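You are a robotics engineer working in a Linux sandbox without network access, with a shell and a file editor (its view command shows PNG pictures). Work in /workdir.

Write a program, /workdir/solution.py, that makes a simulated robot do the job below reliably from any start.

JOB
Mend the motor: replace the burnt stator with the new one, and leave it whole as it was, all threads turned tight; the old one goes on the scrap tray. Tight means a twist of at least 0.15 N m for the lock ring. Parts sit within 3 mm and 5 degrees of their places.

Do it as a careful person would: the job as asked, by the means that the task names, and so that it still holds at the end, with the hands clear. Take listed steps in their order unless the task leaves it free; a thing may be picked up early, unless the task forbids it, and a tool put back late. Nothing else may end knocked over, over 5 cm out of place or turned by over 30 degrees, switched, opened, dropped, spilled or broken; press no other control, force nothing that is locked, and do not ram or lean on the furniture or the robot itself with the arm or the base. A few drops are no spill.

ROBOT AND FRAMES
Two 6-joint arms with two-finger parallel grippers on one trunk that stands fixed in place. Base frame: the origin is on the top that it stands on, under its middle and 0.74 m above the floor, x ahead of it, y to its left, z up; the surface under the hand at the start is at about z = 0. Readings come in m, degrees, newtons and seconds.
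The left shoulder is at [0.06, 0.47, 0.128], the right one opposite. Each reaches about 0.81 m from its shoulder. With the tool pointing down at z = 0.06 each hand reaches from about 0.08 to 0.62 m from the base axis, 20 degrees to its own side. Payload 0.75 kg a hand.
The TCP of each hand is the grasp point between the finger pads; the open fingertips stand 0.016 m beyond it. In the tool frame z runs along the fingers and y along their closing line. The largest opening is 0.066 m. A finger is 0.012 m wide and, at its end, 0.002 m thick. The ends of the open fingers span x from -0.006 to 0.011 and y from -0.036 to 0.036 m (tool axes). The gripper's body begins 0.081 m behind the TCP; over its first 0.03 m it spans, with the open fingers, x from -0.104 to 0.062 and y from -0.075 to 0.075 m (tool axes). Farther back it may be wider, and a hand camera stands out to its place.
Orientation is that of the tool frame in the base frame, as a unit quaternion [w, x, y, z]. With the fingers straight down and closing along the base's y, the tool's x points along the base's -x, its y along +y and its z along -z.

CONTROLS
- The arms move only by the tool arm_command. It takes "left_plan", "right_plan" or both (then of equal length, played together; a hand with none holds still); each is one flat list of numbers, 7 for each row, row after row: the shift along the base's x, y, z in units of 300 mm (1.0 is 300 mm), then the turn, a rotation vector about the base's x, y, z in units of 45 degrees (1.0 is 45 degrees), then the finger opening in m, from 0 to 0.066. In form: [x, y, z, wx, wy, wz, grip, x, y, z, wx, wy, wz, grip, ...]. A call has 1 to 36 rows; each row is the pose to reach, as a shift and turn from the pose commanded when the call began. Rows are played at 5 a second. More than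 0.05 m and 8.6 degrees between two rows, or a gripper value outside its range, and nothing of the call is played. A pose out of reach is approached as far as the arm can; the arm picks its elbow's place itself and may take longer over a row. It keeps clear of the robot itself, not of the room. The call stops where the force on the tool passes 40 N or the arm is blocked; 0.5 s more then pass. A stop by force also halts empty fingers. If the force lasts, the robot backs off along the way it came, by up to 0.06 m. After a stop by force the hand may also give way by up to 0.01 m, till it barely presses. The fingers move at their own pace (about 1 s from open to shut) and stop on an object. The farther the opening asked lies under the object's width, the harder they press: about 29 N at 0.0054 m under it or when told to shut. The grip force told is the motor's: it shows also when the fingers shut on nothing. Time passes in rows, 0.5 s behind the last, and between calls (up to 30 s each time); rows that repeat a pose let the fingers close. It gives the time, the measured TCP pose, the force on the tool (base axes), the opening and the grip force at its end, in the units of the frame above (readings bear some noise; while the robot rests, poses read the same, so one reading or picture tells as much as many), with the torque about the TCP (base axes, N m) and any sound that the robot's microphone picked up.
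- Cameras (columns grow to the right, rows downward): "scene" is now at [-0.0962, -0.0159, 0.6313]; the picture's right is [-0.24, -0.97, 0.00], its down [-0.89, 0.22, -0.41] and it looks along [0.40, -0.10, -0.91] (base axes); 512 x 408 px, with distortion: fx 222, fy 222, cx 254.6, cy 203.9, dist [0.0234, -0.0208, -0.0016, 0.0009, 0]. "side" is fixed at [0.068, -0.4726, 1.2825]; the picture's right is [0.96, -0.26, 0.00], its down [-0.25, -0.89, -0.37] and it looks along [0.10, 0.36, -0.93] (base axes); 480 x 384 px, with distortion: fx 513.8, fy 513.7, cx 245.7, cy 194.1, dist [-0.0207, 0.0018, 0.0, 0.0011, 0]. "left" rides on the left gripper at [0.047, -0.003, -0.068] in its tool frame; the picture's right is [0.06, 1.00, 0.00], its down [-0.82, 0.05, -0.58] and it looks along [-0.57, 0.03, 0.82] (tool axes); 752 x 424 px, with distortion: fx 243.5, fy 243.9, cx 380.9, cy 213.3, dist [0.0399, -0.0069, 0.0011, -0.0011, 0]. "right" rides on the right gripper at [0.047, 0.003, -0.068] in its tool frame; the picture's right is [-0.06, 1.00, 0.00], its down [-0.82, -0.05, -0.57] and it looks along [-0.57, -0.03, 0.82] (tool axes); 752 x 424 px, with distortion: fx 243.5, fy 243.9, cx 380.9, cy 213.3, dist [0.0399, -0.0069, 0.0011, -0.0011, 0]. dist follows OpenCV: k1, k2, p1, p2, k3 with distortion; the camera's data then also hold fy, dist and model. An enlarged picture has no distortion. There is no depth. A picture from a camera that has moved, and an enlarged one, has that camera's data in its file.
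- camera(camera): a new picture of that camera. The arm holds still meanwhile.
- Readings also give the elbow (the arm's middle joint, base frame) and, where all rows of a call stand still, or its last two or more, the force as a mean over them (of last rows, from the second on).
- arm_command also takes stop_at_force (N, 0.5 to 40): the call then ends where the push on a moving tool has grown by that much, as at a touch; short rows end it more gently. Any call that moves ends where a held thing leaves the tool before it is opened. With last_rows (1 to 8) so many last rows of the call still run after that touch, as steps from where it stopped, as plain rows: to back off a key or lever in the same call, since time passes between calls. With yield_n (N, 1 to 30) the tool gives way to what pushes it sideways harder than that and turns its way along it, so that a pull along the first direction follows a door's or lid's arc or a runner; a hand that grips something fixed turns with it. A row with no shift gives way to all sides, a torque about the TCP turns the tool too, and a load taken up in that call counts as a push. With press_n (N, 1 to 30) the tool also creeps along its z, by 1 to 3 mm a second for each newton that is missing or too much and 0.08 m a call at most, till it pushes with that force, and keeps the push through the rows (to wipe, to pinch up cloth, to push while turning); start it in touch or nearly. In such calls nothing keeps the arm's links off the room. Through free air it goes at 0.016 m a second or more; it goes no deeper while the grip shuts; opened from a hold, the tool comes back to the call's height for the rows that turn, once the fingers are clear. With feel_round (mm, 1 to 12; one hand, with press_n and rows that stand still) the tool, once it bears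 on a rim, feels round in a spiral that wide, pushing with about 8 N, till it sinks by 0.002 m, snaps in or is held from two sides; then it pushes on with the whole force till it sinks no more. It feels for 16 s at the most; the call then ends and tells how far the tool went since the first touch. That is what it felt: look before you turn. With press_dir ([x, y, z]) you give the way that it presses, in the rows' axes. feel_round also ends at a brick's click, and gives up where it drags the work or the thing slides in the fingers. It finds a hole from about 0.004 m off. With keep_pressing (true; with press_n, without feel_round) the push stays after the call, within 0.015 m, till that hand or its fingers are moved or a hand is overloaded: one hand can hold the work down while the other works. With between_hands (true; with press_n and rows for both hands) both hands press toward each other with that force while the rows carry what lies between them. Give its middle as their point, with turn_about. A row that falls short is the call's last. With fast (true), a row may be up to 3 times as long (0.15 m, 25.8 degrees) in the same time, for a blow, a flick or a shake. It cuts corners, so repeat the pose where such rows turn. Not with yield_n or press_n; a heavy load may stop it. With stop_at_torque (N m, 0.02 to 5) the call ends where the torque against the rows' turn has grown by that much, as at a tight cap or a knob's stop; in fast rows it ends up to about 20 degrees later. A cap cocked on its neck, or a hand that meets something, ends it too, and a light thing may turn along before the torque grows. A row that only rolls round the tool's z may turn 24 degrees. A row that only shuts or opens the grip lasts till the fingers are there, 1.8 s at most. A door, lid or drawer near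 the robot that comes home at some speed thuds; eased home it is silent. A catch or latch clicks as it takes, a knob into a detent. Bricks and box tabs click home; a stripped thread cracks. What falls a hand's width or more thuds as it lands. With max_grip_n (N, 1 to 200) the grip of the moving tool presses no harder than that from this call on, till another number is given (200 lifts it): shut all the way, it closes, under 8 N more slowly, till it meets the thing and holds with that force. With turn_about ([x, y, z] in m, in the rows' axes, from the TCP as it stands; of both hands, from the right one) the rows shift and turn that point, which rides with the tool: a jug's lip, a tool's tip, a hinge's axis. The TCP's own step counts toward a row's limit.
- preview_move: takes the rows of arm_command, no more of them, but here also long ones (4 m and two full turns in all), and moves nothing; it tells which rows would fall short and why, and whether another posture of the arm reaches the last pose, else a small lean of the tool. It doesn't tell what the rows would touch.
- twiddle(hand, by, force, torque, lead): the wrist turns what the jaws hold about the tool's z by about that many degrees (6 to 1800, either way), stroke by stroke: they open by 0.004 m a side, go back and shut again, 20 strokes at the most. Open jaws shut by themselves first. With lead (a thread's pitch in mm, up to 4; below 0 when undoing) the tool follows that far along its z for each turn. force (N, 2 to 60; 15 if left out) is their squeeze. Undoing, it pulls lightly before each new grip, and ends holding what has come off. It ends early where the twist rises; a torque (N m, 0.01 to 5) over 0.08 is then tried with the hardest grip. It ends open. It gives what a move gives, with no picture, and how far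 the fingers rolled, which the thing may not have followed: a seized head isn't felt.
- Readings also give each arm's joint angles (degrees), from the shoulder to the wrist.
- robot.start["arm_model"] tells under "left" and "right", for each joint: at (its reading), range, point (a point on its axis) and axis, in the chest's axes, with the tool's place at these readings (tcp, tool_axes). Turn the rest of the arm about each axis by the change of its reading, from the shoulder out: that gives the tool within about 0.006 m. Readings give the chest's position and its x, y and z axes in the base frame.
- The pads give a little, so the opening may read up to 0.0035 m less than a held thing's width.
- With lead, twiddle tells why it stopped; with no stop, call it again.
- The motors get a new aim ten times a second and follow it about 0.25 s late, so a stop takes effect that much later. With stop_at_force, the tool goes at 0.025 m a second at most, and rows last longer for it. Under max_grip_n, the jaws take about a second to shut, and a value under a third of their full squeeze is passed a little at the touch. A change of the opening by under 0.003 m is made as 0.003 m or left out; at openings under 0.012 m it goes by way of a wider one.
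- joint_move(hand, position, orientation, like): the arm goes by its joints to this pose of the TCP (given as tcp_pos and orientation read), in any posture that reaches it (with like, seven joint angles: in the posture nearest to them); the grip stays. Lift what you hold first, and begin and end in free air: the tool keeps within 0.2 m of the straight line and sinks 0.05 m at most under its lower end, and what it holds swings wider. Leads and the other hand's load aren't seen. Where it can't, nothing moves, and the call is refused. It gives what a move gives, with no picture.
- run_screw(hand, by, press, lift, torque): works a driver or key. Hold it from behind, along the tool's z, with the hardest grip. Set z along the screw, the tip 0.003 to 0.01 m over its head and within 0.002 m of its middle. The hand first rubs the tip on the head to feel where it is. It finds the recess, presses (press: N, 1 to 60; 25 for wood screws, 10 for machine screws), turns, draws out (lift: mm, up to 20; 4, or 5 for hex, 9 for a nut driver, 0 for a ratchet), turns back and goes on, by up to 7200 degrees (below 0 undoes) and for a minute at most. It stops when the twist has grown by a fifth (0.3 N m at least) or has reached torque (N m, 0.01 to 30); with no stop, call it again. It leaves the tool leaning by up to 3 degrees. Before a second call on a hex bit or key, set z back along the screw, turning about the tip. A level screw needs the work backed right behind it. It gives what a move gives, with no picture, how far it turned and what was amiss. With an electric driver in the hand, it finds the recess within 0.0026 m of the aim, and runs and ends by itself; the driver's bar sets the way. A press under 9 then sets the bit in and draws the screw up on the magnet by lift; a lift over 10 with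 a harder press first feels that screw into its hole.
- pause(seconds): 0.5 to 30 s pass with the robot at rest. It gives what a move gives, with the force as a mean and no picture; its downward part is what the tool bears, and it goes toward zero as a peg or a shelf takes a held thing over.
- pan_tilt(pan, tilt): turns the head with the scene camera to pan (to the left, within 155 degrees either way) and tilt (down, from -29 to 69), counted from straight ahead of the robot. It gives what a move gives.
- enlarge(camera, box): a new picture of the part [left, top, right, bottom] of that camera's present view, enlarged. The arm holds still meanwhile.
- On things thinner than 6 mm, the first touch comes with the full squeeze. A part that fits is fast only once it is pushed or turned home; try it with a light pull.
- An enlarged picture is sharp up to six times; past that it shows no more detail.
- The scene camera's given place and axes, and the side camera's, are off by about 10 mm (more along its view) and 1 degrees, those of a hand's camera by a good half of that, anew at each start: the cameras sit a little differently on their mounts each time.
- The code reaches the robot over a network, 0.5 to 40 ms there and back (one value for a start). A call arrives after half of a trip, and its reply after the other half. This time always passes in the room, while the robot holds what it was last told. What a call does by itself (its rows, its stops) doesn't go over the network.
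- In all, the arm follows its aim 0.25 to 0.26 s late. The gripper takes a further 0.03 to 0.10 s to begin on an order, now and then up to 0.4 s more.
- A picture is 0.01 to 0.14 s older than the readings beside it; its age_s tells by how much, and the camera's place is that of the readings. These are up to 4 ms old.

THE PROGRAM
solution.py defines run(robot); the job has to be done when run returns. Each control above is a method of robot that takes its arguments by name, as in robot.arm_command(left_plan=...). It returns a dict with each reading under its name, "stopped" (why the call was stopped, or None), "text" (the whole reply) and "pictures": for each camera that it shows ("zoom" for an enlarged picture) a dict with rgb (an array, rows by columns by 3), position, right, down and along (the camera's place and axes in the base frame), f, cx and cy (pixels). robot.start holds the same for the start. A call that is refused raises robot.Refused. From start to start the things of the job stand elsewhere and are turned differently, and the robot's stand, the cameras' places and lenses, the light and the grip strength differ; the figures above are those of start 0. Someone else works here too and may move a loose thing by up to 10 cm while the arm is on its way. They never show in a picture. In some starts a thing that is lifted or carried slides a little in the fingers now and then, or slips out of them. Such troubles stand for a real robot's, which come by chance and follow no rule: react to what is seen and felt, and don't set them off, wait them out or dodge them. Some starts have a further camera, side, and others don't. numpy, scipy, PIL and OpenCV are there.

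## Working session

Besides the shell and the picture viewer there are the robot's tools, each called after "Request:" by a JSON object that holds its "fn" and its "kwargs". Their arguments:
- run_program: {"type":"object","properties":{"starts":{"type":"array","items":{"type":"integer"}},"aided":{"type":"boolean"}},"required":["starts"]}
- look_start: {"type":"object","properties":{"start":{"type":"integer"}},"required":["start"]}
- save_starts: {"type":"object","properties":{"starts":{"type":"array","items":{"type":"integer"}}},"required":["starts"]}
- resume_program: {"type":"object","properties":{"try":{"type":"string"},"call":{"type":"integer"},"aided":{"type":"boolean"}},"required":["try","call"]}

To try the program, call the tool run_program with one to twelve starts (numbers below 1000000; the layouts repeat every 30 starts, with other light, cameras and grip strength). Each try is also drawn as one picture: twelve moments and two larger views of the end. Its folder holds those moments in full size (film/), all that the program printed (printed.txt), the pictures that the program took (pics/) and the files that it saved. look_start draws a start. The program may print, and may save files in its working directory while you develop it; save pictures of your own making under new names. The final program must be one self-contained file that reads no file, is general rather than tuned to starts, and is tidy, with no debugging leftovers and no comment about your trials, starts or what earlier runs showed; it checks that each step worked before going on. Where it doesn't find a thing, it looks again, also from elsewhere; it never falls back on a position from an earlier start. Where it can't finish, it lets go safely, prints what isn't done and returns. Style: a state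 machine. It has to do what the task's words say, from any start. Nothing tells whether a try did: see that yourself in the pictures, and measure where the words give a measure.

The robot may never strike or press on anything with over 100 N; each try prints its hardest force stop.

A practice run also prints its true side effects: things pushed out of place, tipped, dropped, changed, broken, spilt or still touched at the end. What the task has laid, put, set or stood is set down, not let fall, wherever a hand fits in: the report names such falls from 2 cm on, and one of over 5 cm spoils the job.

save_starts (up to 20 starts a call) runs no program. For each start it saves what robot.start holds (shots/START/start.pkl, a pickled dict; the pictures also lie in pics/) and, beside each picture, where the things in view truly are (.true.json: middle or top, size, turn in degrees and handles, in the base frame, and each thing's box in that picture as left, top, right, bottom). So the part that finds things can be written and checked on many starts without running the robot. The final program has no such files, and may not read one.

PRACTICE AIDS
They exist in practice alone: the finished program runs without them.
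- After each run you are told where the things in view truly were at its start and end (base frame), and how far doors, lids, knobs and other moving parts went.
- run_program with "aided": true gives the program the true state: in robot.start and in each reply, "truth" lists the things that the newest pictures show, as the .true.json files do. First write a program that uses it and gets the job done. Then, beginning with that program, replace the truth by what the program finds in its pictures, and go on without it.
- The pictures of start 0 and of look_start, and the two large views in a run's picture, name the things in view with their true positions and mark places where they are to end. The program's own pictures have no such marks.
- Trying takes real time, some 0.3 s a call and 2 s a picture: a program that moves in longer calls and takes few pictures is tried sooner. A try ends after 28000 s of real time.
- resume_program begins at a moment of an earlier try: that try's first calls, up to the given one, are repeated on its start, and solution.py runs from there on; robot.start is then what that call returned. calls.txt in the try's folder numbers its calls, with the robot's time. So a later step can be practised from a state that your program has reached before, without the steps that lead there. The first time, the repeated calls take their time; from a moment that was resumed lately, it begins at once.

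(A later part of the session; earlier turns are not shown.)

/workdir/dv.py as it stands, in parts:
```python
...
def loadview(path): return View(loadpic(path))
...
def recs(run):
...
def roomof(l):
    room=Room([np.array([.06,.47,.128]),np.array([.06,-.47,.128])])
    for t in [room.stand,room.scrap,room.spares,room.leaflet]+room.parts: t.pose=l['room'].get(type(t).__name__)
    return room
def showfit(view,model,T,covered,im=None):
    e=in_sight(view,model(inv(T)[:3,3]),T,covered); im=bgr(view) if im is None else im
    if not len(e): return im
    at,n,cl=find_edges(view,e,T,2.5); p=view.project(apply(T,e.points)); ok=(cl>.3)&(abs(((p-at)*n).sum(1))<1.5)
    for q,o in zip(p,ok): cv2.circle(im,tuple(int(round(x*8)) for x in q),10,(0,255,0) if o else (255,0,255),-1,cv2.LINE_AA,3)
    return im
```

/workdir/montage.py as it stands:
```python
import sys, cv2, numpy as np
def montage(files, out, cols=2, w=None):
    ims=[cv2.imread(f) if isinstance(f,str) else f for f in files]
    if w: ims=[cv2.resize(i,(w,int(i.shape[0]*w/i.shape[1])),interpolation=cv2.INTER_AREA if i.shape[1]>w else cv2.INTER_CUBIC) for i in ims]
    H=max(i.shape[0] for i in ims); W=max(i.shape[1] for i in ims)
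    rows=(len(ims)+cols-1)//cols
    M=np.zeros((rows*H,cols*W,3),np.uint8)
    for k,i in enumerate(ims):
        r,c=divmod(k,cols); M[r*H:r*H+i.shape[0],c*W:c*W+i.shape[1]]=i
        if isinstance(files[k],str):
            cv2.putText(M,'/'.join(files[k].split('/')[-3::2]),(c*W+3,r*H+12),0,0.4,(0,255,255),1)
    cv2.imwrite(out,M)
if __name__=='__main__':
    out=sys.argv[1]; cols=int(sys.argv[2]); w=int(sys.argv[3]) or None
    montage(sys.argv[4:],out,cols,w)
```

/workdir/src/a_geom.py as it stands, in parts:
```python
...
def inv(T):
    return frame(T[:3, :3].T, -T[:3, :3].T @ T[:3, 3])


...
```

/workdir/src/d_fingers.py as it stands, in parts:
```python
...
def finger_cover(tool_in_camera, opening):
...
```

```bash
cd /workdir && sed -n '/== RING_ON/,/== TIGHTEN/p;/== ROTOR_ON/,$p' runs/054_start62/log.txt | cut -c1-420 | grep -v "stand: \|hold: " | head -70
```

```text
== RING_ON call 264 t=379.0 real 604s cpu 45s
  [267] fly: miss [  5.7   3.8 -14.7] l tip=[289.1 416.5  65.8] roll=-43 lean=[-2.8 -0.8] F=[ 4.4 -3.4  1.4] w=0.0658
  [269] search: left True 0.97/6 shown 1.00 lock ring [294.4 422.7  -1.4] yaw -24.5 moved [-0.4  2.4 -0.5]
  [273] locate: True 0.98/1 shown 1.00 lock ring [294.7 421.7  -1.1] yaw -24.5 moved [ 0.4 -0.9  0.4]
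      [276] stopped in row 2 (left hand): the force on the tool passed its limit at 44 N (the readings are from after the stop); the commanded pose is now the measured one None
Trying to put the lock ring on: the left arm was stopped: stopped in row 2 (left hand): the force on the tool passed its limit at 44 N (the readings are from after the stop); the commanded pose is now the measured one.
== RECOVER call 276 t=395.7 real 629s cpu 47s
== RING_ON call 280 t=401.7 real 636s cpu 47s
  [283] fly: miss [-0.8  0.6  0. ] l tip=[295.5 421.1  50.9] roll=-73 lean=[-0.9 -0.5] F=[-4.   0.4 -0.6] w=0.0658
  [285] search: left True 0.89/6 shown 1.00 lock ring [294.1 422.   -0.5] yaw -24.5 moved [-0.6  0.2  0.5]
  [289] locate: True 0.98/1 shown 1.00 lock ring [294.3 421.7  -0.1] yaw -24.5 moved [ 0.2 -0.3  0.4]
  [291] grip: 300 tilt 0 w 0.024 hold [0.1 0.4 0. ] l tip=[293.9 421.6   1.9] roll=-72 lean=[-0.4  0.1] F=[0.5 0.2 2.2] w=0.0226 part=[294.3 421.7  -0.1] lean 0.0 yaw -24.5
  [295] fly: miss [-2.1  0.6  0.4] l tip=[258.3  56.9 108.8] roll=19 lean=[-0.2  0.2] F=[ 3.6 -8.9 -0.2] w=0.0226 part=[258.5  57.3 106.8] lean 0.2 yaw 14.2
  [321] enter: True (-0.8,-0.3,5.3)1 (-0.8,-0.4,5.0)2 (0.6,0.0,4.8)1 (-0.7,-0.4,3.4)2 (-0.5,0.1,2.9)1 (0.5,0.6,-0.4)2 (-1.2,1.3,-0.5)-0 (-0.2,1.5,-0.4)-0 (-0.2,-0.2,-0.4)0 (1.2,-0.5,-0.4)1 (0.0,-1.1,-0.6)1 (0.1,-0.2,-0.8)1 (-0.1,-0.1,-1.2)2 (0.1,-0.4,-1.4)2 (0.0,-1.2,-1.8)5 (-0.1,0.6,-4.3)1
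  [324] feel: True 81.4:2 80.8:2 79.8:9
  [327] release: l tip=[255.9  57.2  82.4] roll=19 lean=[ 0.3 -1.7] F=[ 0.9  2.5 -2.7] w=0.0226 part=[255.9  57.3  79.8] lean 1.2 yaw 14.2
  [329] locate: True 0.86/1 shown 1.00 lock ring [256.4  58.   79.4] yaw 14.2 moved [ 0.   0.  -0.5]
== TIGHTEN call 329 t=449.4 real 719s cpu 50s
== ROTOR_ON call 534 t=686.6 real 1087s cpu 53s
  [537] fly: miss [  1.9   0.6 -10.3] l tip=[158.8 208.3 104.1] roll=-4 lean=[-1.9  0. ] F=[ 1.9 -4.   0.5] w=0.0659
  [539] search: left True 0.94/6 shown 1.00 rotor [161.  209.8  -1.1] yaw 19.3 moved [ 0.3  0.8 -0.4]
  [543] locate: True 0.90/1 shown 1.00 rotor [160.8 209.2  -0.2] yaw 19.4 moved [-0.2 -0.5  0.9]
  [545] grip: 270 tilt 0 w 0.018 hold [ 0.3  0.6 -1. ] l tip=[160.3 208.8  43.3] roll=-2 lean=[ 0. -0.] F=[ 0.7 -0.8  6.2] w=0.0166 part=[160.8 209.2  -0.2] lean 0.0 yaw 19.4
  [548] fly: miss [-0.8  0.4  2.2] l tip=[257.6  57.  146.3] roll=78 lean=[ 0.5 -0.4] F=[ 3.5 -9.3  0.8] w=0.0166 part=[257.3  58.  102.8] lean 0.6 yaw 104.3
  [569] enter: True (-0.9,-2.3,0.2)3 (-0.8,0.7,-1.3)1 (-1.0,1.1,-1.4)-0 (1.1,-0.1,-1.7)1 (-0.6,1.9,-3.5)-2 (-0.5,0.6,-3.4)-0 (1.0,-2.1,-3.5)1 (0.6,-0.1,-3.6)1 (-0.9,-0.7,-3.7)2 (-0.8,-0.2,-3.9)0 (1.4,1.3,-4.7)2
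      [591] heard: snap 'snap'
  [591] feel: True 74.9:2 72.8:2 71.4:2 69.1:3 67.5:3 65.6:3 64.6:3 62.2:1 60.9:2 58.4:2 56.0:4 55.0:3 54.0:8 54.0:11 53.8:12 53.8:14 53.8:16 53.8:18 53.8:19 53.7:22 52.6:22 51.6:24
Trying to push the rotor on: the rotor has slipped off the stand's axis.
== RECOVER call 592 t=739.2 real 1181s cpu 55s
      [594] heard: pop 'pop'
== ROTOR_ON call 594 t=742.1 real 1187s cpu 55s
  [597] fly: miss [-2.   1.1 -3.2] l tip=[259.6  57.2 159.3] roll=77 lean=[-1.2  1.8] F=[ 0.  -0.6  3.5] w=0.0166 part=[258.6  56.2 108.2] lean 0.7 yaw 104.2
  [612] enter: True (0.8,-0.3,5.0)1 (0.7,-0.3,2.4)3 (0.3,0.5,-0.5)2 (-0.6,-0.9,-1.2)2 (-0.6,0.6,-3.1)2 (-0.4,0.6,-4.0)-2
      [629] heard: snap 'snap'
  [629] feel: True 74.8:1 72.6:2 71.9:1 70.1:1 68.0:2 66.4:1 64.4:3 61.1:4 60.0:6 59.7:7 59.6:11 59.6:14 59.5:14 59.7:17 59.7:19 59.6:19 58.6:20
  [632] release: l tip=[256.8  57.7 102.3] roll=78 lean=[-1.9  0.8] F=[-2.4  1.  -8.3] w=0.0168 part=[256.2  56.6  58.5] lean 1.7 yaw 104.0
  [634] locate: True 0.92/1 shown 1.00 rotor [256.4  58.   60.4] yaw 105.7 moved [0. 0. 2.]
== GUARD_ON call 634 t=772.9 real 1250s cpu 56s
  [637] fly: miss [0.1 2.2 0.7] l tip=[521.3 490.2 174.9] roll=-1 lean=[ -2.3 -18.1] F=[ 8.2 -0.3  2.1] w=0.0658
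  [639] search: left False 0.18/468 shown 0.65 wire guard [521.3 492.4  -2.4] yaw 48.5 moved [0. 0. 0.]
Trying to push the guard on: the wire guard isn't seen where it was expected.
== RECOVER call 639 t=781.8 real 1277s cpu 71s
  [644] fly: miss [-0.1  0.5 -6.4] l tip=[481.4 489.9 206.4] roll=-0 lean=[-0.1 -0.2] F=[-8.3 -0.9 -4.3] w=0.0658
  [646] search: left True 0.82/33 shown 0.66 wire guard [441.8 514.3  -0.7] yaw 47.7 moved [-79.6  21.9   1.7]
== GUARD_ON call 646 t=802.4 real 1294s cpu 73s
  [649] fly: miss [-0.2 -0.2 -0.2] l tip=[442.  514.5 177.5] roll=-5 lean=[ -0.1 -15.1] F=[ 1.1 -0.5  3.8] w=0.0658
  [651] search: left True 0.82/33 shown 0.74 wire guard [443.9 513.5  -1.4] yaw 47.5 moved [ 2.2 -0.8 -0.7]
  [655] locate: True 0.82/1 shown 0.69 wire guard [444.4 513.4  -1.1] yaw 47.5 moved [ 0.5 -0.   0.3]
  [658] grip: 315 tilt 15 w 0.024 hold [-0.3 -0.4 -0.8] l tip=[444.3 513.8 126. ] roll=-4 lean=[  0.5 -14.9] F=[6.3 1.8 0.3] w=0.023 part=[444.4 513.4  -1.1] lean 0.0 yaw 47.5
  [660] fly: miss [-6.3 -0.   2.9] l tip=[262.8  58.3 261.2] roll=37 lean=[  2.  -15.3] F=[-3.1  9.3 -6.7] w=0.023 part=[265.2  60.4 134.2] lean 1.6 yaw 13.7
  [681] enter: True (1.2,-0.7,6.0)2 (1.0,0.1,4.4)-1 (1.0,0.3,4.2)0 (0.6,0.8,2.6)1 (-1.7,0.2,1.4)0 (-0.0,-0.1,1.4)-0 (-0.1,-0.6,0.2)1 (-0.0,-0.8,-0.8)3 (0.2,-1.0,-3.7)2 (0.1,0.3,-4.2)-0
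      [693] heard: snap 'snap'
  [693] feel: True 18.5:1 17.0:2 15.5:1 14.2:2 13.4:6 13.3:9 13.2:11 13.2:11 13.1:12 12.9:14 12.9:16 11.9:17
  [696] release: l tip=[255.7  58.2 138.8] roll=38 lean=[ -0.5 -16.4] F=[  1.7  -0.1 -10.7] w=0.0232 part=[258.3  54.8  11.9] lean 2.0 yaw 14.0
  [698] locate: True 0.88/1 shown 0.66 wire guard [256.4  58.   12. ] yaw 14.2 moved [0.  0.  0.1]
== WITHDRAW call 698 t=855.4 real 1355s cpu 76s
  [700] fly: miss [ 0.6  2.6 -9.9] l tip=[369.2 467.4 259.9] roll=-0 lean=[-1.7 -0.6] F=[ 6.9 -0.5  2.8] w=0.0382
!== END call 700 t=862.0 real 1359s cpu 76s
  believed thrust stand [256.4  58.    0. ] yaw 14.2
  believed scrap tray [ 303.9 -225.3    0. ] yaw 16.4
  believed spares tray [361.9 299.    0. ] yaw 0.0
  believed leaflet [470. -20.   0.] yaw -6.0
  believed wire guard [256.4  58.   12. ] yaw 14.2
  believed rotor [256.4  58.   60.4] yaw 105.7
  believed lock ring [256.4  58.   77.2] yaw 164.2
  believed burnt stator [ 302.1 -219.3    5.7] yaw -15.0
  believed new stator [256.4  58.   63.1] yaw 14.8
```

```bash
cd /workdir && sed -n '/== GUARD_ON/,$p' runs/054_start71/log.txt | cut -c1-250 | sed -n 43,62p; sed -n '/== ROTOR_ON/,/== RECOVER/p' runs/054_start62/log.txt | cut -c1-250 | grep "hold: \|stand: " | head -12; cat > t_x.py <<'E'
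from dv import *
ims=[]
for run,calls in (('runs/054_start71',(576,585,628,636,651)),('runs/054_start62',(550,554,558))):
  for l in recs(run):
    if l['call'] in calls and l['tag']=='hold':
        room=roomof(l); p=next(t for t in room.parts if type(t).__name__==l['thing']); T=inv(l['cam'])@l['pose']
        v=loadview(l['files'][-1]); im=showfit(v,p.model,T,finger_cover(l['tic'],l['opening'])); cv2.putText(im,str(l['call']),(10,30),0,1,(0,0,255),2); ims.append(im)
montage(ims,'v/a.png',2,752)
E
python3 t_x.py
```

```text
  [654] hold: 0.37 [0. 0. 0.] [-0.  0.  0.] r tip=[279.1  -6.8 169.2] roll=29 lean=[  0.  -24.8] F=[-0.7 -0.2 -1. ] w=0.0229 part=[279.8  -3.6  33.8] lean 0.2 yaw 40.2
  [654] stand: 0.65/27 corr [-0.3 15.5 10.8] [-4.5 -0.1 -0.1] thrust stand [288.4 -16.7  -0. ] yaw 39.0
  [657] settle: miss [  8.7 -16.6 -13.2] 
       miss [ 0.4 -1.3 -8.1] lag [ 0.07  0.    0.59 -0.14 -0.6   0.1 ] moved [-2.4  -1.33  2.9   1.21 -0.89 -1.29] slack [-0.27 -0.47  0.37  0.13 -0.09 -0.16] F=[ 5.8  7.9 -0.3] 
       miss [ 1.  -0.7 -4.3] lag [-0.43  0.28 -0.36  0.48  0.32 -0.42] moved [-0.16 -1.16  2.6   0.51 -2.32 -0.73] slack [-0.27 -0.47  0.37  0.13 -0.09 -0.16] F=[4.2 7.3 0.2] 
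       miss [-0.6 -0.6 -3.2] lag [ 0.16  0.08 -0.12 -0.24  0.15  0.2 ] moved [-0.71 -0.84  1.7   1.1  -1.6  -1.18] slack [-0.27 -0.47  0.37  0.13 -0.09 -0.16] F=[ 5.2  7.  -1.7]
  [658] hold: 0.35 [0. 0. 0.] [-0.  0.  0.] r tip=[289.8 -13.5 169.8] roll=28 lean=[  0.6 -22.3] F=[ 5.2  7.  -1.7] w=0.0229 part=[289.  -16.1  34.4] lean 2.6 yaw 38.6
  [658] hold: 0.35 [0. 0. 0.] [-0.  0.  0.] r tip=[289.8 -13.5 169.8] roll=28 lean=[  0.6 -22.3] F=[ 5.2  7.  -1.7] w=0.0229 part=[289.  -16.1  34.4] lean 2.6 yaw 38.6
  [658] stand: 0.58/27 corr [ 5.2 20.9  4. ] [-4.2  0.6 -0.2] thrust stand [288.4 -16.7  -0. ] yaw 39.0
  [682] enter: False (1.5,2.8,13.1)-1 (0.8,0.0,11.9)1 (0.9,0.9,11.3)1 (0.8,0.8,9.4)3 (0.9,1.0,7.7)2 (-0.8,1.6,7.4)1 (-0.8,0.1,7.0)1 (0.2,-0.7,6.6)1 (0.9,-0.2,5.0)2 (-1.1,-0.6,2.8)2 (-0.4,0.6,2.3)3 (0.4,-0.0,2.1)2 (1.2,-0.3,1.1)3 (1.1,-0.5,0.2)5 (1.1,
  [685] hold: 0.36 [0. 0. 0.] [-0.  0.  0.] r tip=[285.7 -18.9 167.5] roll=29 lean=[  0.4 -24.5] F=[ 3.7  6.6 -1.1] w=0.0229 part=[285.5 -16.4  32. ] lean 0.5 yaw 38.9
  [686] hold: 0.21 [0. 0. 0.] [-0.  0.  0.] r tip=[285.7 -18.9 167.5] roll=29 lean=[  0.4 -24.5] F=[ 3.7  6.6 -1.1] w=0.0229 part=[285.5 -16.4  32. ] lean 0.5 yaw 38.9
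  [686] stand: 0.61/27 corr [-3.7 14.4  9.6] [-4.3 -1.1 -0.1] thrust stand [263.1   5.8  -0. ] yaw 35.5
  [689] settle: miss [-21.6  19.2 -10.4] 
       miss [-2.9  3.5 -6.1] lag [-0.08  0.25 -0.21  0.01  0.04  0.21] moved [ 1.37 -0.25  1.68  2.42 -2.7   2.  ] slack [ 0.27 -0.47  0.37  0.13 -0.09  0.16] F=[ 4.5  5.3 -1.2] 
       miss [-2.7 -0.5 -5.4] lag [ 0.28  0.14  0.26 -0.08 -0.14  0.24] moved [ 0.02 -0.54  1.15  0.47 -1.81  0.7 ] slack [ 0.27 -0.47  0.37  0.13 -0.09  0.16] F=[4.9 5.8 0.3] 
       miss [-3.4 -3.5 -5.2] lag [ 0.02  0.23  0.14  0.09  0.54 -0.02] moved [ 0.34 -0.62  1.09 -0.18 -1.69  0.41] slack [ 0.27 -0.47  0.37 -0.13 -0.09  0.16] F=[5.2 5.1 0.9]
  [690] hold: 0.32 [0. 0. 0.] [-0.  0.  0.] r tip=[267.1   6.8 171.8] roll=22 lean=[  0.7 -24.5] F=[5.2 5.1 0.9] w=0.0229 part=[266.4   9.3  36.4] lean 0.6 yaw 35.8
  [690] hold: 0.32 [0. 0. 0.] [-0.  0.  0.] r tip=[267.1   6.8 171.8] roll=22 lean=[  0.7 -24.5] F=[5.2 5.1 0.9] w=0.0229 part=[266.4   9.3  36.4] lean 0.6 yaw 35.8
  [690] stand: 0.77/27 corr [ 2.9 22.4  1.5] [-5.9  0.3  2.7] thrust stand [263.1   5.8  -0. ] yaw 35.5
  [550] hold: 0.86 [-0.   0.1  0.5] [-0.  -0.4 -0. ] l tip=[257.6  57.  146.3] roll=78 lean=[ 0.5 -0.4] F=[ 3.5 -9.3  0.8] w=0.0166 part=[257.7  57.6 102.6] lean 1.5 yaw 104.3
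  [550] stand: 0.82/4 corr [-0.6 -1.5  0.3] [ 0.2 -0.3 -0.3] thrust stand [256.4  58.    0. ] yaw 14.2
  [554] hold: 0.85 [ 0.1  0.  -0.1] [-0.2 -0.1 -0. ] l tip=[257.1  59.3 134.1] roll=77 lean=[-0.5  1.1] F=[ 1.  -3.1  1.9] w=0.0166 part=[256.3  58.9  89.2] lean 0.7 yaw 104.0
  [554] stand: 0.82/4 corr [ 0.5  0.7 -0.2] [-0.2  0.3  0.1] thrust stand [256.4  58.    0. ] yaw 14.2
  [558] hold: 0.42 [-0.5  0.1  5.7] [-0.5 -1.8  0.4] l tip=[256.9  58.1 131.9] roll=77 lean=[-0.6  0.5] F=[ 1.3 -1.3  2. ] w=0.0166 part=[256.9  58.   80.9] lean 1.3 yaw 103.3
  [558] stand: 0.76/11 corr [-0.2 -0.4 -0.2] [ 0.1 -0.1 -0. ] thrust stand [256.4  58.    0. ] yaw 14.2
  [599] hold: 0.36 [ 1.1 -0.  -6.6] [ 0.1  2.1 -0. ] l tip=[259.6  57.2 159.3] roll=77 lean=[-1.2  1.8] F=[ 0.  -0.6  3.5] w=0.0166 part=[258.   56.4 116.5] lean 1.3 yaw 104.2
  [599] stand: 0.78/11 corr [ 0.7 -0.7  0.3] [-0.  0. -0.] thrust stand [256.4  58.    0. ] yaw 14.2
  [603] hold: 0.83 [ 0.1 -0.  -0.1] [ 0.  -0.1  0. ] l tip=[256.9  59.4 132.1] roll=78 lean=[-0.5  0.7] F=[ 1.  -2.8  2.3] w=0.0166 part=[256.1  59.4  88.5] lean 0.4 yaw 104.0
  [603] stand: 0.77/4 corr [-0.4 -0.  -0.2] [ 0.   0.1 -0.1] thrust stand [256.4  58.    0. ] yaw 14.2
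  [606] hold: 0.83 [ 0.1 -0.  -0.3] [-0.  -0.2 -0. ] l tip=[257.   58.6 130.3] roll=78 lean=[-0.6  0.7] F=[-1.2  0.8  0.9] w=0.0166 part=[256.2  58.5  86.4] lean 0.7 yaw 103.9
  [606] stand: 0.79/4 corr [ 0.2  0.4 -0.1] [ 0. -0. -0.] thrust stand [256.4  58.    0. ] yaw 14.2
```

View /workdir/v/a.png

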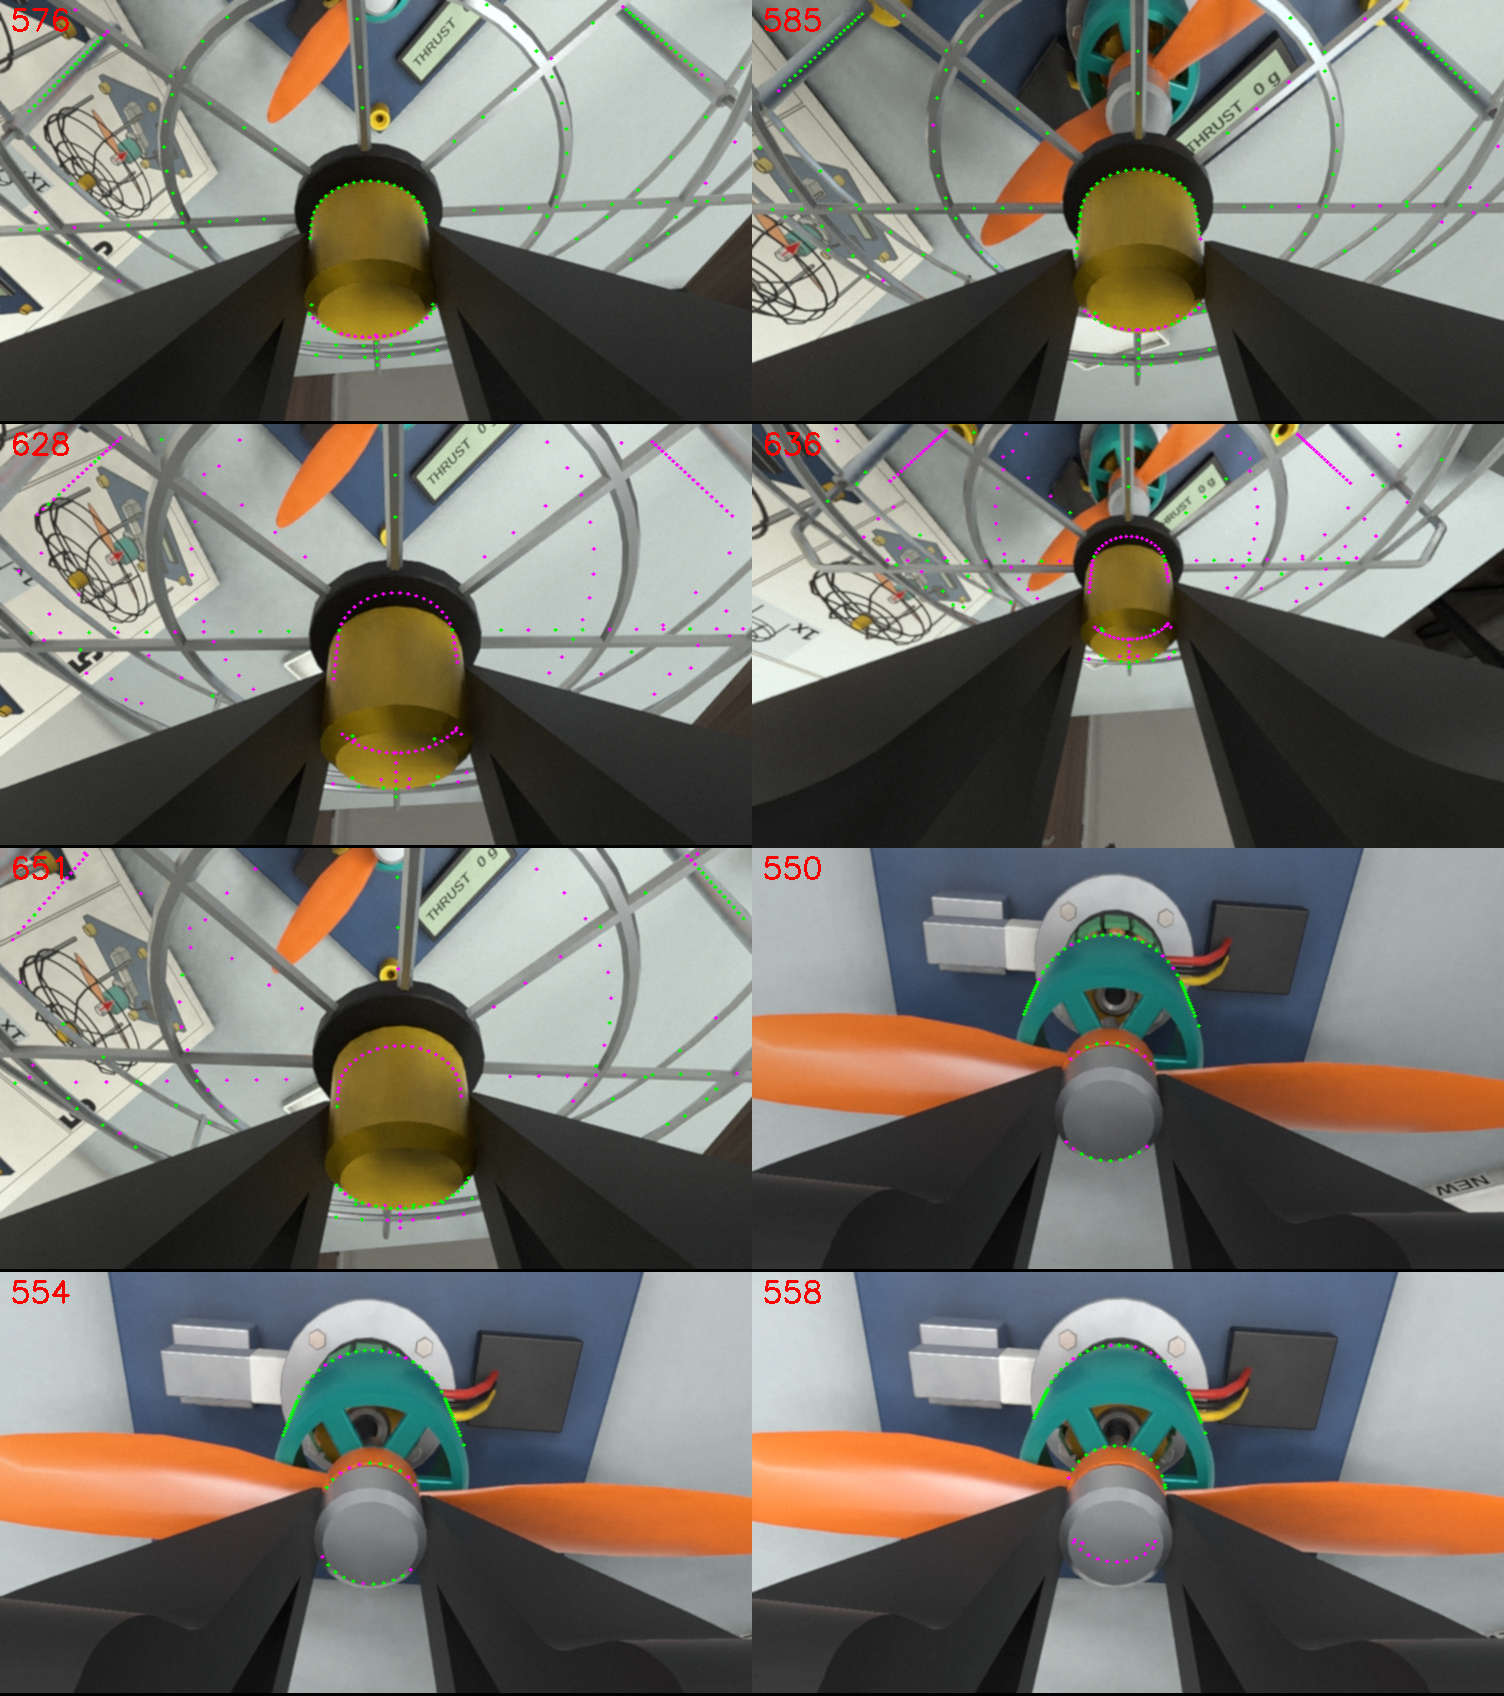

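```bash
cd /workdir; wc -l src/*; cat src/j_job.py
```

```text
   77 src/a_geom.py
   91 src/b_view.py
  221 src/c_fit.py
   44 src/d_fingers.py
   46 src/e_kin.py
  253 src/f_arm.py
  370 src/g_things.py
  216 src/h_room.py
  153 src/i_sight.py
  508 src/j_job.py
 1979 total


# ---------------------------------------------------------------- what the hands can do

HOVER = 0.05
WHOLE_TABLE = np.array([0.3, 0.0, 0.0]), (0.36, 0.6)


class Worker:
    def __init__(self, robot):
        self.robot, self.head = robot, Head(robot)
        self.arms = self.left, self.right = Arm(robot, "left"), Arm(robot, "right")
        self.room = Room([arm.chain.shoulder for arm in self.arms])
        self.sight, self.busy = Sight(self.room), set(self.arms)

    def travel(self, arm, goal):
        """Goes straight up, over whatever is in the way, and straight down to a goal. The other arm makes room."""
        for other in self.busy - {arm}:
            self.rest(other)
        self.busy.add(arm)
        self.fly(arm, goal)

    def fly(self, arm, goal):
        way = self.room.way(arm, arm.pose(), goal, arm.held, arm.hold)[1]
        for leg in ([arm.pose(), way[0]], way, [way[-1], goal]):
            if np.abs(leg[-1] - leg[0]).max() > 0.002:
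                arm.follow([pose for a, b in zip(leg, leg[1:]) for pose in arm.line(a, b, 0.025)])

    def rest(self, arm):
        """Takes a hand to straight ahead of its shoulder, where it is out of the way and hides nothing."""
        if arm in self.busy:
            place = arm.chain.shoulder * (1, 1, 0) + (0.31, 0, max(0.25, arm.tip()[2] * (not arm.anchored)))
            level = turn(EZ, -yaw_of(arm.pose())) @ frame(arm.pose()[:3, :3]) if arm.held else DOWN
            self.fly(arm, shift(*place) @ level @ shift(*-TIP))
            self.busy.remove(arm)

    def nearer_arm(self, place):
        return min(self.arms, key=lambda arm: np.linalg.norm(place - arm.chain.shoulder))

    def view_pose(self, arm, place, height, aback=0.0):
        """A pose from which the hand's camera sees a place, as near over it as the arm reaches with ease."""
        way = heading(place - arm.chain.shoulder)
        poses = [hand_pose(place * (1, 1, 0) + height * EZ + ahead * EX - back * toward(way), way, tilt)
                 for ahead in (0, 0.04, 0.08, 0.12) for back in aback + np.array([0, 0.04, 0.08, 0.12, 0.16, -0.04, -0.08])
                 for tilt in (0, 10, 20)]
        return max(poses, key=lambda pose: min(arm.reach(pose), 0.02))

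    def overview(self, pan=0):
        for arm in self.arms:
            self.rest(arm)
        self.robot.pan_tilt(pan=pan, tilt=58)
        return self.head.look()

    def find(self, thing):
        """Searches for a thing: where it last was, with the head, then all over the table with the hands' cameras."""
        if thing.pose is not None and self.back_on_stand(thing):
            return
        last = WHOLE_TABLE[0] if thing.pose is None else thing.place * (1, 1, 0)
        for least in (thing.sure, GOOD):
            if any(self.scan(thing, place, least) for place in self.likely_places(thing, last)):
                return
        raise Trouble(f"the {thing.name} isn't seen anywhere")

    def likely_places(self, thing, last):
        yield last
        for pan in (0, 20, -20):
            if self.sight.search(self.head, self.overview(pan), thing, *WHOLE_TABLE):
                yield thing.place
        places = [np.array([x, y, 0.0]) for y in (0.0, 0.2, 0.42, -0.2, -0.42) for x in (0.15, 0.33) if x > abs(y) / 2]
        yield from sorted(places, key=lambda place: np.linalg.norm(place - last))

    def scan(self, thing, place, least):
        """Looks for a thing on the table round a place, with the nearer hand's camera. Tells whether it is there."""
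        arm = self.nearer_arm(place)
        if self.room.stand.pose is not None and thing is not self.room.stand:
            self.anchor(arm)
        self.travel(arm, self.view_pose(arm, place, 0.2, 0.04))
        return bool(self.sight.search(arm, arm.look(), thing, place * (1, 1, 0), (0.2, 0.2), least=least))

    def back_on_stand(self, part):
        """Looks whether a part that was lost over the stand has fallen onto it."""
        room, arm = self.room, self.nearer_arm(part.place)
        if part not in room.parts or np.hypot(*(part.place - room.stand.place)[:2]) > 0.15:
            return False
        seat = shift(*room.seat(part)[:3, 3]) @ turn(EZ, part.yaw)
        self.anchor(arm)
        self.travel(arm, self.view_pose(arm, room.stand.place, part.seat + part.grip + HOVER))
        views = self.sight.stand(arm, apply(seat, part.detail))
        lost, part.pose = part.pose, seat
        if not self.sight.seated(arm, part, views, part.proof):
            part.pose = lost
        return part.pose is not lost

    def calibrate(self, arm):
        """Measures how a hand's camera sits, turning the hand till the fingers stand out against the table."""
        self.rest(arm)
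        self.busy.add(arm)
        fits, place = [], arm.tip()
        for yaw in (60, 100, 20):
            arm.move(hand_pose(place, -np.sign(place[1]) * yaw))
            fits.append(self.sight.fingers(arm))
            if fits[-1].share() > 0.9:
                break
        fit = max(fits, key=Fit.share)
        if fit.share() < 0.7:
            raise Trouble(f"the {arm.name} camera doesn't make out its fingers")
        arm.tool_in_camera = fit.pose

    def anchor(self, arm):
        """Calibrates an arm on the stand before its first work."""
        if not arm.anchored:
            self.travel(arm, self.view_pose(arm, self.room.stand.place, 0.21, 0.04))
            self.sight.stand(arm)

    def examine(self, arm, part):
        """Measures where a part is from close by. Tells whether it was seen."""
        if not self.room.on_stand(part):
            return self.sight.locate(arm, part)
        return self.sight.seated(arm, part, self.sight.stand(arm, apply(part.pose, part.detail)))

    def holder(self, part):
        return next((arm for arm in self.arms if arm.held is part), None)

    def take(self, part, then=None):
        """Grips a part where it is now, and pulls it clear if that is on the stand. Gives the arm that has it."""
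        for _ in range(4):
            arm = self.holder(part)
            if not arm:
                arm = self.room.best_arm(self.arms, part, then)
                self.grip(arm, part, self.approach(arm, part, then))
            if self.room.on_stand(part):
                arm.move(raised(arm.pose(), part.entry + 0.008 - part.place[2]), 0.004)
            slant = lean(DOWN @ arm.hold)
            if slant < SLANT:
                return arm
            (self.put_by if slant < 45 else self.lay_clear if arm.span > part.width else self.stand_up)(arm)
        raise Trouble(f"the {part.name} can't be taken squarely")

    def approach(self, arm, part, then=None):
        """Brings the open hand over a part, following it if it has been moved. Gives the grasp to take it by."""
        self.anchor(arm)
        arm.set_grip(OPEN)
        for _ in range(4):
            grasp = self.room.best_grasp(arm, part, then)[1]
            planned = grasp.tool(part.pose)
            self.travel(arm, raised(planned, HOVER))
            if self.room.on_stand(part):
                self.sight.note_turn(arm, self.sight.stand(arm), part)
            elif not (lean(part.pose) > 5 and self.sight.locate(arm, part)
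                      or self.sight.search(arm, arm.look(), part, part.place, (0.13, 0.13), 2)):
                part.missed.append(planned)
                raise Lost(part)
            change = difference(grasp.tool(part.pose), planned)
            if np.linalg.norm(change[:3]) < 0.02 and np.linalg.norm(change[3:]) < np.radians(16):
                return grasp
        raise Trouble(f"the {part.name} doesn't stay in one place")

    def grip(self, arm, part, grasp):
        """From over a part: looks once more, brings the fingers round it and shuts them."""
        arm.span = grasp.width
        arm.set_grip(arm.span + SPARE)
        arm.move(raised(grasp.tool(part.pose), part.top - part.grip + 0.008), 0.015)
        yaw, loose = part.yaw, not self.room.on_stand(part)
        part.missed += [grasp.tool(part.pose)] * loose
        if not self.examine(arm, part) and loose:
            raise Lost(part)
        all_round = part.repeat <= 30 and not part.lies
        target = grasp.tool(part.pose @ turn(EZ, (yaw - part.yaw) * all_round))
        arm.move(target, 0.008)
        arm.settle(target)
        if np.linalg.norm(arm.miss(target)[:3]) > 0.004:
            raise Trouble(f"the fingers don't get round the {part.name}")
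        arm.set_grip(0.0)
        if not arm.holds():
            raise Lost(part, f"isn't between the fingers, which shut to {arm.opening / MM:.0f} mm")
        arm.held, arm.hold, part.missed = part, inv(arm.pose()) @ part.pose, []

    def release(self, arm, height):
        """Opens the fingers a little and draws the hand up."""
        part, arm.held = arm.held, None
        part.pose = upright(part.pose)
        arm.set_grip(arm.span + SPARE)
        arm.move(raised(arm.pose(), height), 0.008)

    def lower(self, arm):
        """Lowers the held part till something bears it, and lets go."""
        part = arm.held
        if not arm.feel(-1, 3.0, part.place[2] + 0.025):
            raise Trouble(f"nothing bears the {part.name} where it was to stand")
        arm.relax()
        self.release(arm, part.top - part.grip + 0.015)

    def set_down(self, arm, pose):
        """From over a pose: sets the held part down there and checks that it stands."""
        part = arm.held
        self.sight.hold(arm)
        arm.move(raised(pose, 0.012) @ inv(arm.hold), 0.01)
        self.lower(arm)
        if not self.sight.locate(arm, part):
            raise Lost(part)

    def free_place(self, arm, hold, stance=np.eye(4)):
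        pose = self.room.parking(arm, arm.held, hold, stance)[1]
        if pose is None:
            raise Trouble(f"there is no room on the table for the {arm.held.name}")
        return pose

    def put_by(self, arm):
        pose = self.free_place(arm, arm.hold)
        self.room.shunned.append(pose[:3, 3])
        self.travel(arm, raised(pose, MARGIN) @ inv(arm.hold))
        self.set_down(arm, pose)
        self.room.shunned.pop()

    def stand_up(self, arm):
        """Sets a part that was taken lying down with a leaning hand, so that it tips onto its underside."""
        hold = arm.held.hold(90, -90 * np.sign(arm.hold[0, 2]))
        self.leave(arm, self.free_place(arm, hold), hold)

    def lay_clear(self, arm):
        """Lays the rotor, taken lying by its bell, where there is room to take it by its nut."""
        stance = shift(0, 0, 0.029) @ turn(EX, arm.held.repose)
        self.leave(arm, self.free_place(arm, arm.hold, stance), arm.hold)

    def leave(self, arm, pose, hold):
        part = arm.held
        self.travel(arm, raised(pose, MARGIN) @ inv(hold))
        self.lower(arm)
        part.pose = pose

    def put_on_tray(self, arm):
        tray = self.room.scrap
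        for _ in range(4):
            place = tray.place
            self.travel(arm, self.view_pose(arm, place, 0.13, 0.03))
            if not self.sight.search(arm, arm.look(), tray, place, (0.13, 0.13), 2):
                raise Lost(tray)
            if np.linalg.norm(tray.place - place) < 0.025:
                pose = self.room.best_drop(arm, arm.held, arm.hold)[1]
                self.travel(arm, raised(pose, HOVER + 0.01) @ inv(arm.hold))
                return self.set_down(arm, pose)
        raise Trouble("the scrap tray doesn't stay in one place")

    def mount(self, arm):
        """Puts the held part on the stand, pushes it as far as it goes and lets go."""
        part, stand = arm.held, self.room.stand
        seat = inv(stand.pose) @ self.room.best_seat(arm, part, arm.hold)[1]

        def at(height):
            return raised(stand.pose @ seat, height - part.seat) @ inv(arm.hold)

        def look():
            detail = np.concatenate([apply(pose, part.detail) for pose in (part.pose, stand.pose @ seat)])
            self.sight.stand(arm, detail)

        for _ in range(3):
            self.travel(arm, at(part.seat + part.lift))
            look()
            if np.hypot(*(part.place - stand.place)[:2]) < 0.015:
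                break
        arm.move(at(part.seat + part.lift))
        for _ in range(4):
            arm.move(at(part.entry + 0.01), 0.01)
            look()
            arm.settle(at(part.entry + 0.007), arm.hold[:3, 3], within=0.001, height=0.003, tries=3)
            look()
            if self.enter(arm, at(part.entry)):
                break
            arm.move(raised(arm.pose(), 0.008), 0.004)
        else:
            raise Trouble(f"the {part.name} doesn't find its way onto the stand")
        arm.feel(-1, part.push, part.entry - part.seat + 0.05)
        arm.relax()
        if not self.room.on_stand(part):
            raise Trouble(f"the {part.name} has slipped off the stand's axis")
        self.release(arm, part.top - part.grip + 0.012)
        if part.snaps and not arm.snapped:
            raise Trouble(f"the {part.name} wasn't heard to snap home")

    def enter(self, arm, target):
        """Lowers the held part past the stand's entry, steering it all the way. Tells whether it went in."""
        part, blocked = arm.held, 0
        for _ in range(24):
            miss = arm.miss(target, arm.hold[:3, 3])
            if miss[2] > 0.004:
                return True
            height, drop = part.place[2], blocked % 2 == 0 and np.hypot(*miss[:2]) < 0.0008 + 0.3 * max(-miss[2], 0)
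            arm.steer(target, arm.hold[:3, 3], 0.002 * drop)
            blocked = blocked + 1 if height - part.place[2] < 0.0005 and (drop or blocked % 2) else 0
            if blocked > 8:
                break
        return False

    def check_seat(self, arm, part, height):
        """Looks whether a part sits on the stand, no higher than it should."""
        part.pose[:2, 3] = self.room.stand.place[:2]
        if not (self.room.on_stand(part) and self.examine(arm, part)):
            raise Lost(part)
        if part.place[2] > height + 0.0013:
            raise Trouble(f"the {part.name} sits {(part.place[2] - height) / MM:.1f} mm too high")

    def grip_ring(self, arm, roll):
        """Takes a fresh grip on the ring on the stand, with the wrist rolled for a stroke."""
        ring = self.room.ring
        self.grip(arm, ring, ring.grasp(heading(ring.place - arm.chain.shoulder) + roll - ring.yaw))

    def twist(self, arm, start, angles, lean_on):
        """Turns the hand from its pose at the grip about the thread, following the pitch and leaning along it."""
        axis = shift(*self.room.stand.place)
        way = arm.solve([axis @ turn(EZ, angle) @ inv(axis) @ raised(start, Ring.pitch * angle / 360 + lean_on)
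                         for angle in angles])
        arm.play(way, onward=True)
        return np.hypot(*(arm.held.place - self.room.stand.place)[:2])

    def unscrew(self, arm):
        """Turns the ring, stroke by stroke, till a light pull lifts it off."""
        ring = self.room.ring
        self.approach(arm, ring)
        for _ in range(8):
            self.grip_ring(arm, -150)
            start, last = arm.pose(), ring.place[2] > ring.thread_start - 0.001
            for angles in np.split(np.arange(7.5, 301, 7.5), 4):
                if self.twist(arm, start, angles, 0.001) > 0.004:
                    break
            if last:
                arm.feel(1, 5.0, 0.008)
            if ring.place[2] > ring.thread_start + 0.003:
                return
            self.release(arm, 0.008)
        raise Trouble("the lock ring doesn't come off its thread")

    def screw_tight(self, arm):
        """Runs the ring down and goes on till the twist, less the wrist's own friction, is well above tight."""
        ring = self.room.ring
        self.approach(arm, ring)
        start, readings = arm.pose(), []
        for step in range(1, 6):
            arm.play(arm.solve([start @ turn(EZ, 3 * step)]) * 2, onward=step > 1)
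            readings.append(arm.torque[2])
        friction, twists = np.mean(readings[1:]), [0.0, 0.0]
        for _ in range(9):
            self.grip_ring(arm, 150)
            start, angle, slow = arm.pose(), 0, 0
            while angle < 300 and slow < 16 and sorted(twists)[-2] < 0.24:
                step = 3 if slow else 10
                off = self.twist(arm, start, [-angle - step / 2, -angle - step], -0.0015)
                angle += step
                twists.append(arm.torque[2] - friction)
                slow = slow + 1 if max(twists[-7 if slow else -1:]) > 0.13 else 0
                if off > 0.0035:
                    break
            self.release(arm, 0.008)
            if sorted(twists)[-2] >= 0.24 or sum(twist > 0.19 for twist in twists) >= 8:
                return
        raise Trouble(f"the lock ring took a twist of only {sorted(twists)[-2]:.2f} N m")


# ---------------------------------------------------------------- the job, as a state machine

class State(enum.Enum):
    SURVEY = "find the things"
    GUARD_OFF = "take the guard off"
    ROTOR_OFF = "pull the rotor off"
    RING_OFF = "unscrew the lock ring"
    SCRAP_STATOR = "put the burnt stator on the scrap tray"
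    FIT_STATOR = "fit the new stator"
    RING_ON = "put the lock ring on"
    TIGHTEN = "turn the lock ring tight"
    ROTOR_ON = "push the rotor on"
    GUARD_ON = "push the guard on"
    WITHDRAW = "take the hands away"
    RECOVER = "get back to a safe pose"
    LET_GO = "let go"
    END = "end"


STEPS = list(State)[:list(State).index(State.RECOVER)]
FOLLOWING = {**dict(zip(STEPS, STEPS[1:])), State.WITHDRAW: State.END, State.LET_GO: State.END}
ATTEMPTS = 6


class Job(Worker):
    """Each state has the method of its name, which starts from wherever things are and checks its own result."""

    def __init__(self, robot):
        super().__init__(robot)
        self.state = self.step = State.SURVEY
        self.trouble, self.attempts = None, 0

    def advance(self):
        """Carries out the present state and goes over to the next."""
        try:
            getattr(self, self.state.name.lower())()
        except (Trouble, self.robot.Refused) as trouble:
            print(f"Trying to {self.state.value}: {trouble}.")
            self.trouble, self.attempts = trouble, self.attempts + 1
            self.state = State.RECOVER if self.attempts < ATTEMPTS else self.abandon()
        else:
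            if self.state is self.step:
                self.step, self.attempts = FOLLOWING[self.step], 0
            self.state = self.step

    def abandon(self):
        """Gives up the present step and those after it. Gives the state to go on in."""
        if self.step is State.LET_GO:
            return State.END
        print("Not done: " + "; ".join(step.value for step in STEPS[STEPS.index(self.step):]) + ".")
        self.step, self.attempts = State.LET_GO, 0
        return State.RECOVER

    def survey(self):
        room, head = self.room, self.head
        for arm in self.arms:
            self.calibrate(arm)
        view = self.overview()
        fit = self.sight.search(head, view, room.stand, *WHOLE_TABLE)
        if fit:
            head.error = inv(head.told) @ room.stand.pose @ inv(fit.pose)
        else:
            self.find(room.stand)
            view = self.overview()
        for part in (room.guard, room.rotor, room.ring, room.old):
            part.pose = room.seat(part)
        self.sight.note_turn(head, [view], room.rotor)
        room.rotor.home_yaw = room.rotor.yaw - room.stand.yaw
        for thing in (room.scrap, room.new):
            if not self.sight.search(head, view, thing, *WHOLE_TABLE):
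                self.find(thing)
                view = self.overview()
            room.leaflet.pose = find_leaflet(view, head.camera(), room.obstacles(room.leaflet, robot=False))[1]
        room.spares.pose = shift(*room.new.place * (1, 1, 0))
        room.table = table_outline(view, head.camera(), room.obstacles(room.leaflet, robot=False))

    def guard_off(self):
        self.put_by(self.take(self.room.guard))

    def rotor_off(self):
        self.put_by(self.take(self.room.rotor))

    def ring_off(self):
        ring = self.room.ring
        if self.room.on_stand(ring) and not self.holder(ring):
            self.unscrew(self.nearer_arm(ring.place))
        self.put_by(self.take(ring))

    def scrap_stator(self):
        self.put_on_tray(self.take(self.room.old, self.room.best_drop))

    def refit(self, part, height):
        arm = self.take(part, self.room.best_seat)
        self.mount(arm)
        self.check_seat(arm, part, height)

    def fit_stator(self):
        self.refit(self.room.new, NewStator.seat)

    def ring_on(self):
        self.refit(self.room.ring, Ring.thread_start)

    def tighten(self):
        arm = self.nearer_arm(self.room.stand.place)
        self.screw_tight(arm)
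        self.check_seat(arm, self.room.ring, Ring.seat)

    def rotor_on(self):
        self.refit(self.room.rotor, Rotor.seat)

    def guard_on(self):
        self.refit(self.room.guard, Guard.seat)

    def withdraw(self):
        for arm in self.arms:
            self.rest(arm)

    def recover(self):
        """Frees the hands from what they may be caught on, and finds again what was lost."""
        lost = [self.trouble.thing] if isinstance(self.trouble, Lost) else []
        for arm in self.busy:
            arm.read(self.robot.pause(seconds=1.0))
            part = arm.held
            if part and not arm.holds():
                arm.held, part.pose = None, upright(raised(part.pose, -part.place[2]))
                lost.append(part)
            if arm.held and self.room.on_stand(part):
                arm.relax()
                self.release(arm, 0.03)
            else:
                if not arm.held:
                    arm.set_grip(min(OPEN, max(arm.opening + 0.012, 0.035)))
                arm.move(raised(arm.pose(), 0.03 * (arm.tip()[2] < 0.2)), 0.01)
                if not arm.held:
                    arm.set_grip(OPEN)
        if self.step is not State.LET_GO:
            for thing in lost:
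                self.find(thing)

    def let_go(self):
        """Sets down what the hands hold: at a free place or, if that keeps failing, right where it is."""
        for arm in self.arms:
            if arm.held:
                (self.put_by if self.attempts < ATTEMPTS / 2 else self.lower)(arm)
        self.withdraw()


def run(robot):
    job = Job(robot)
    while job.state is not State.END:
        job.advance()
```

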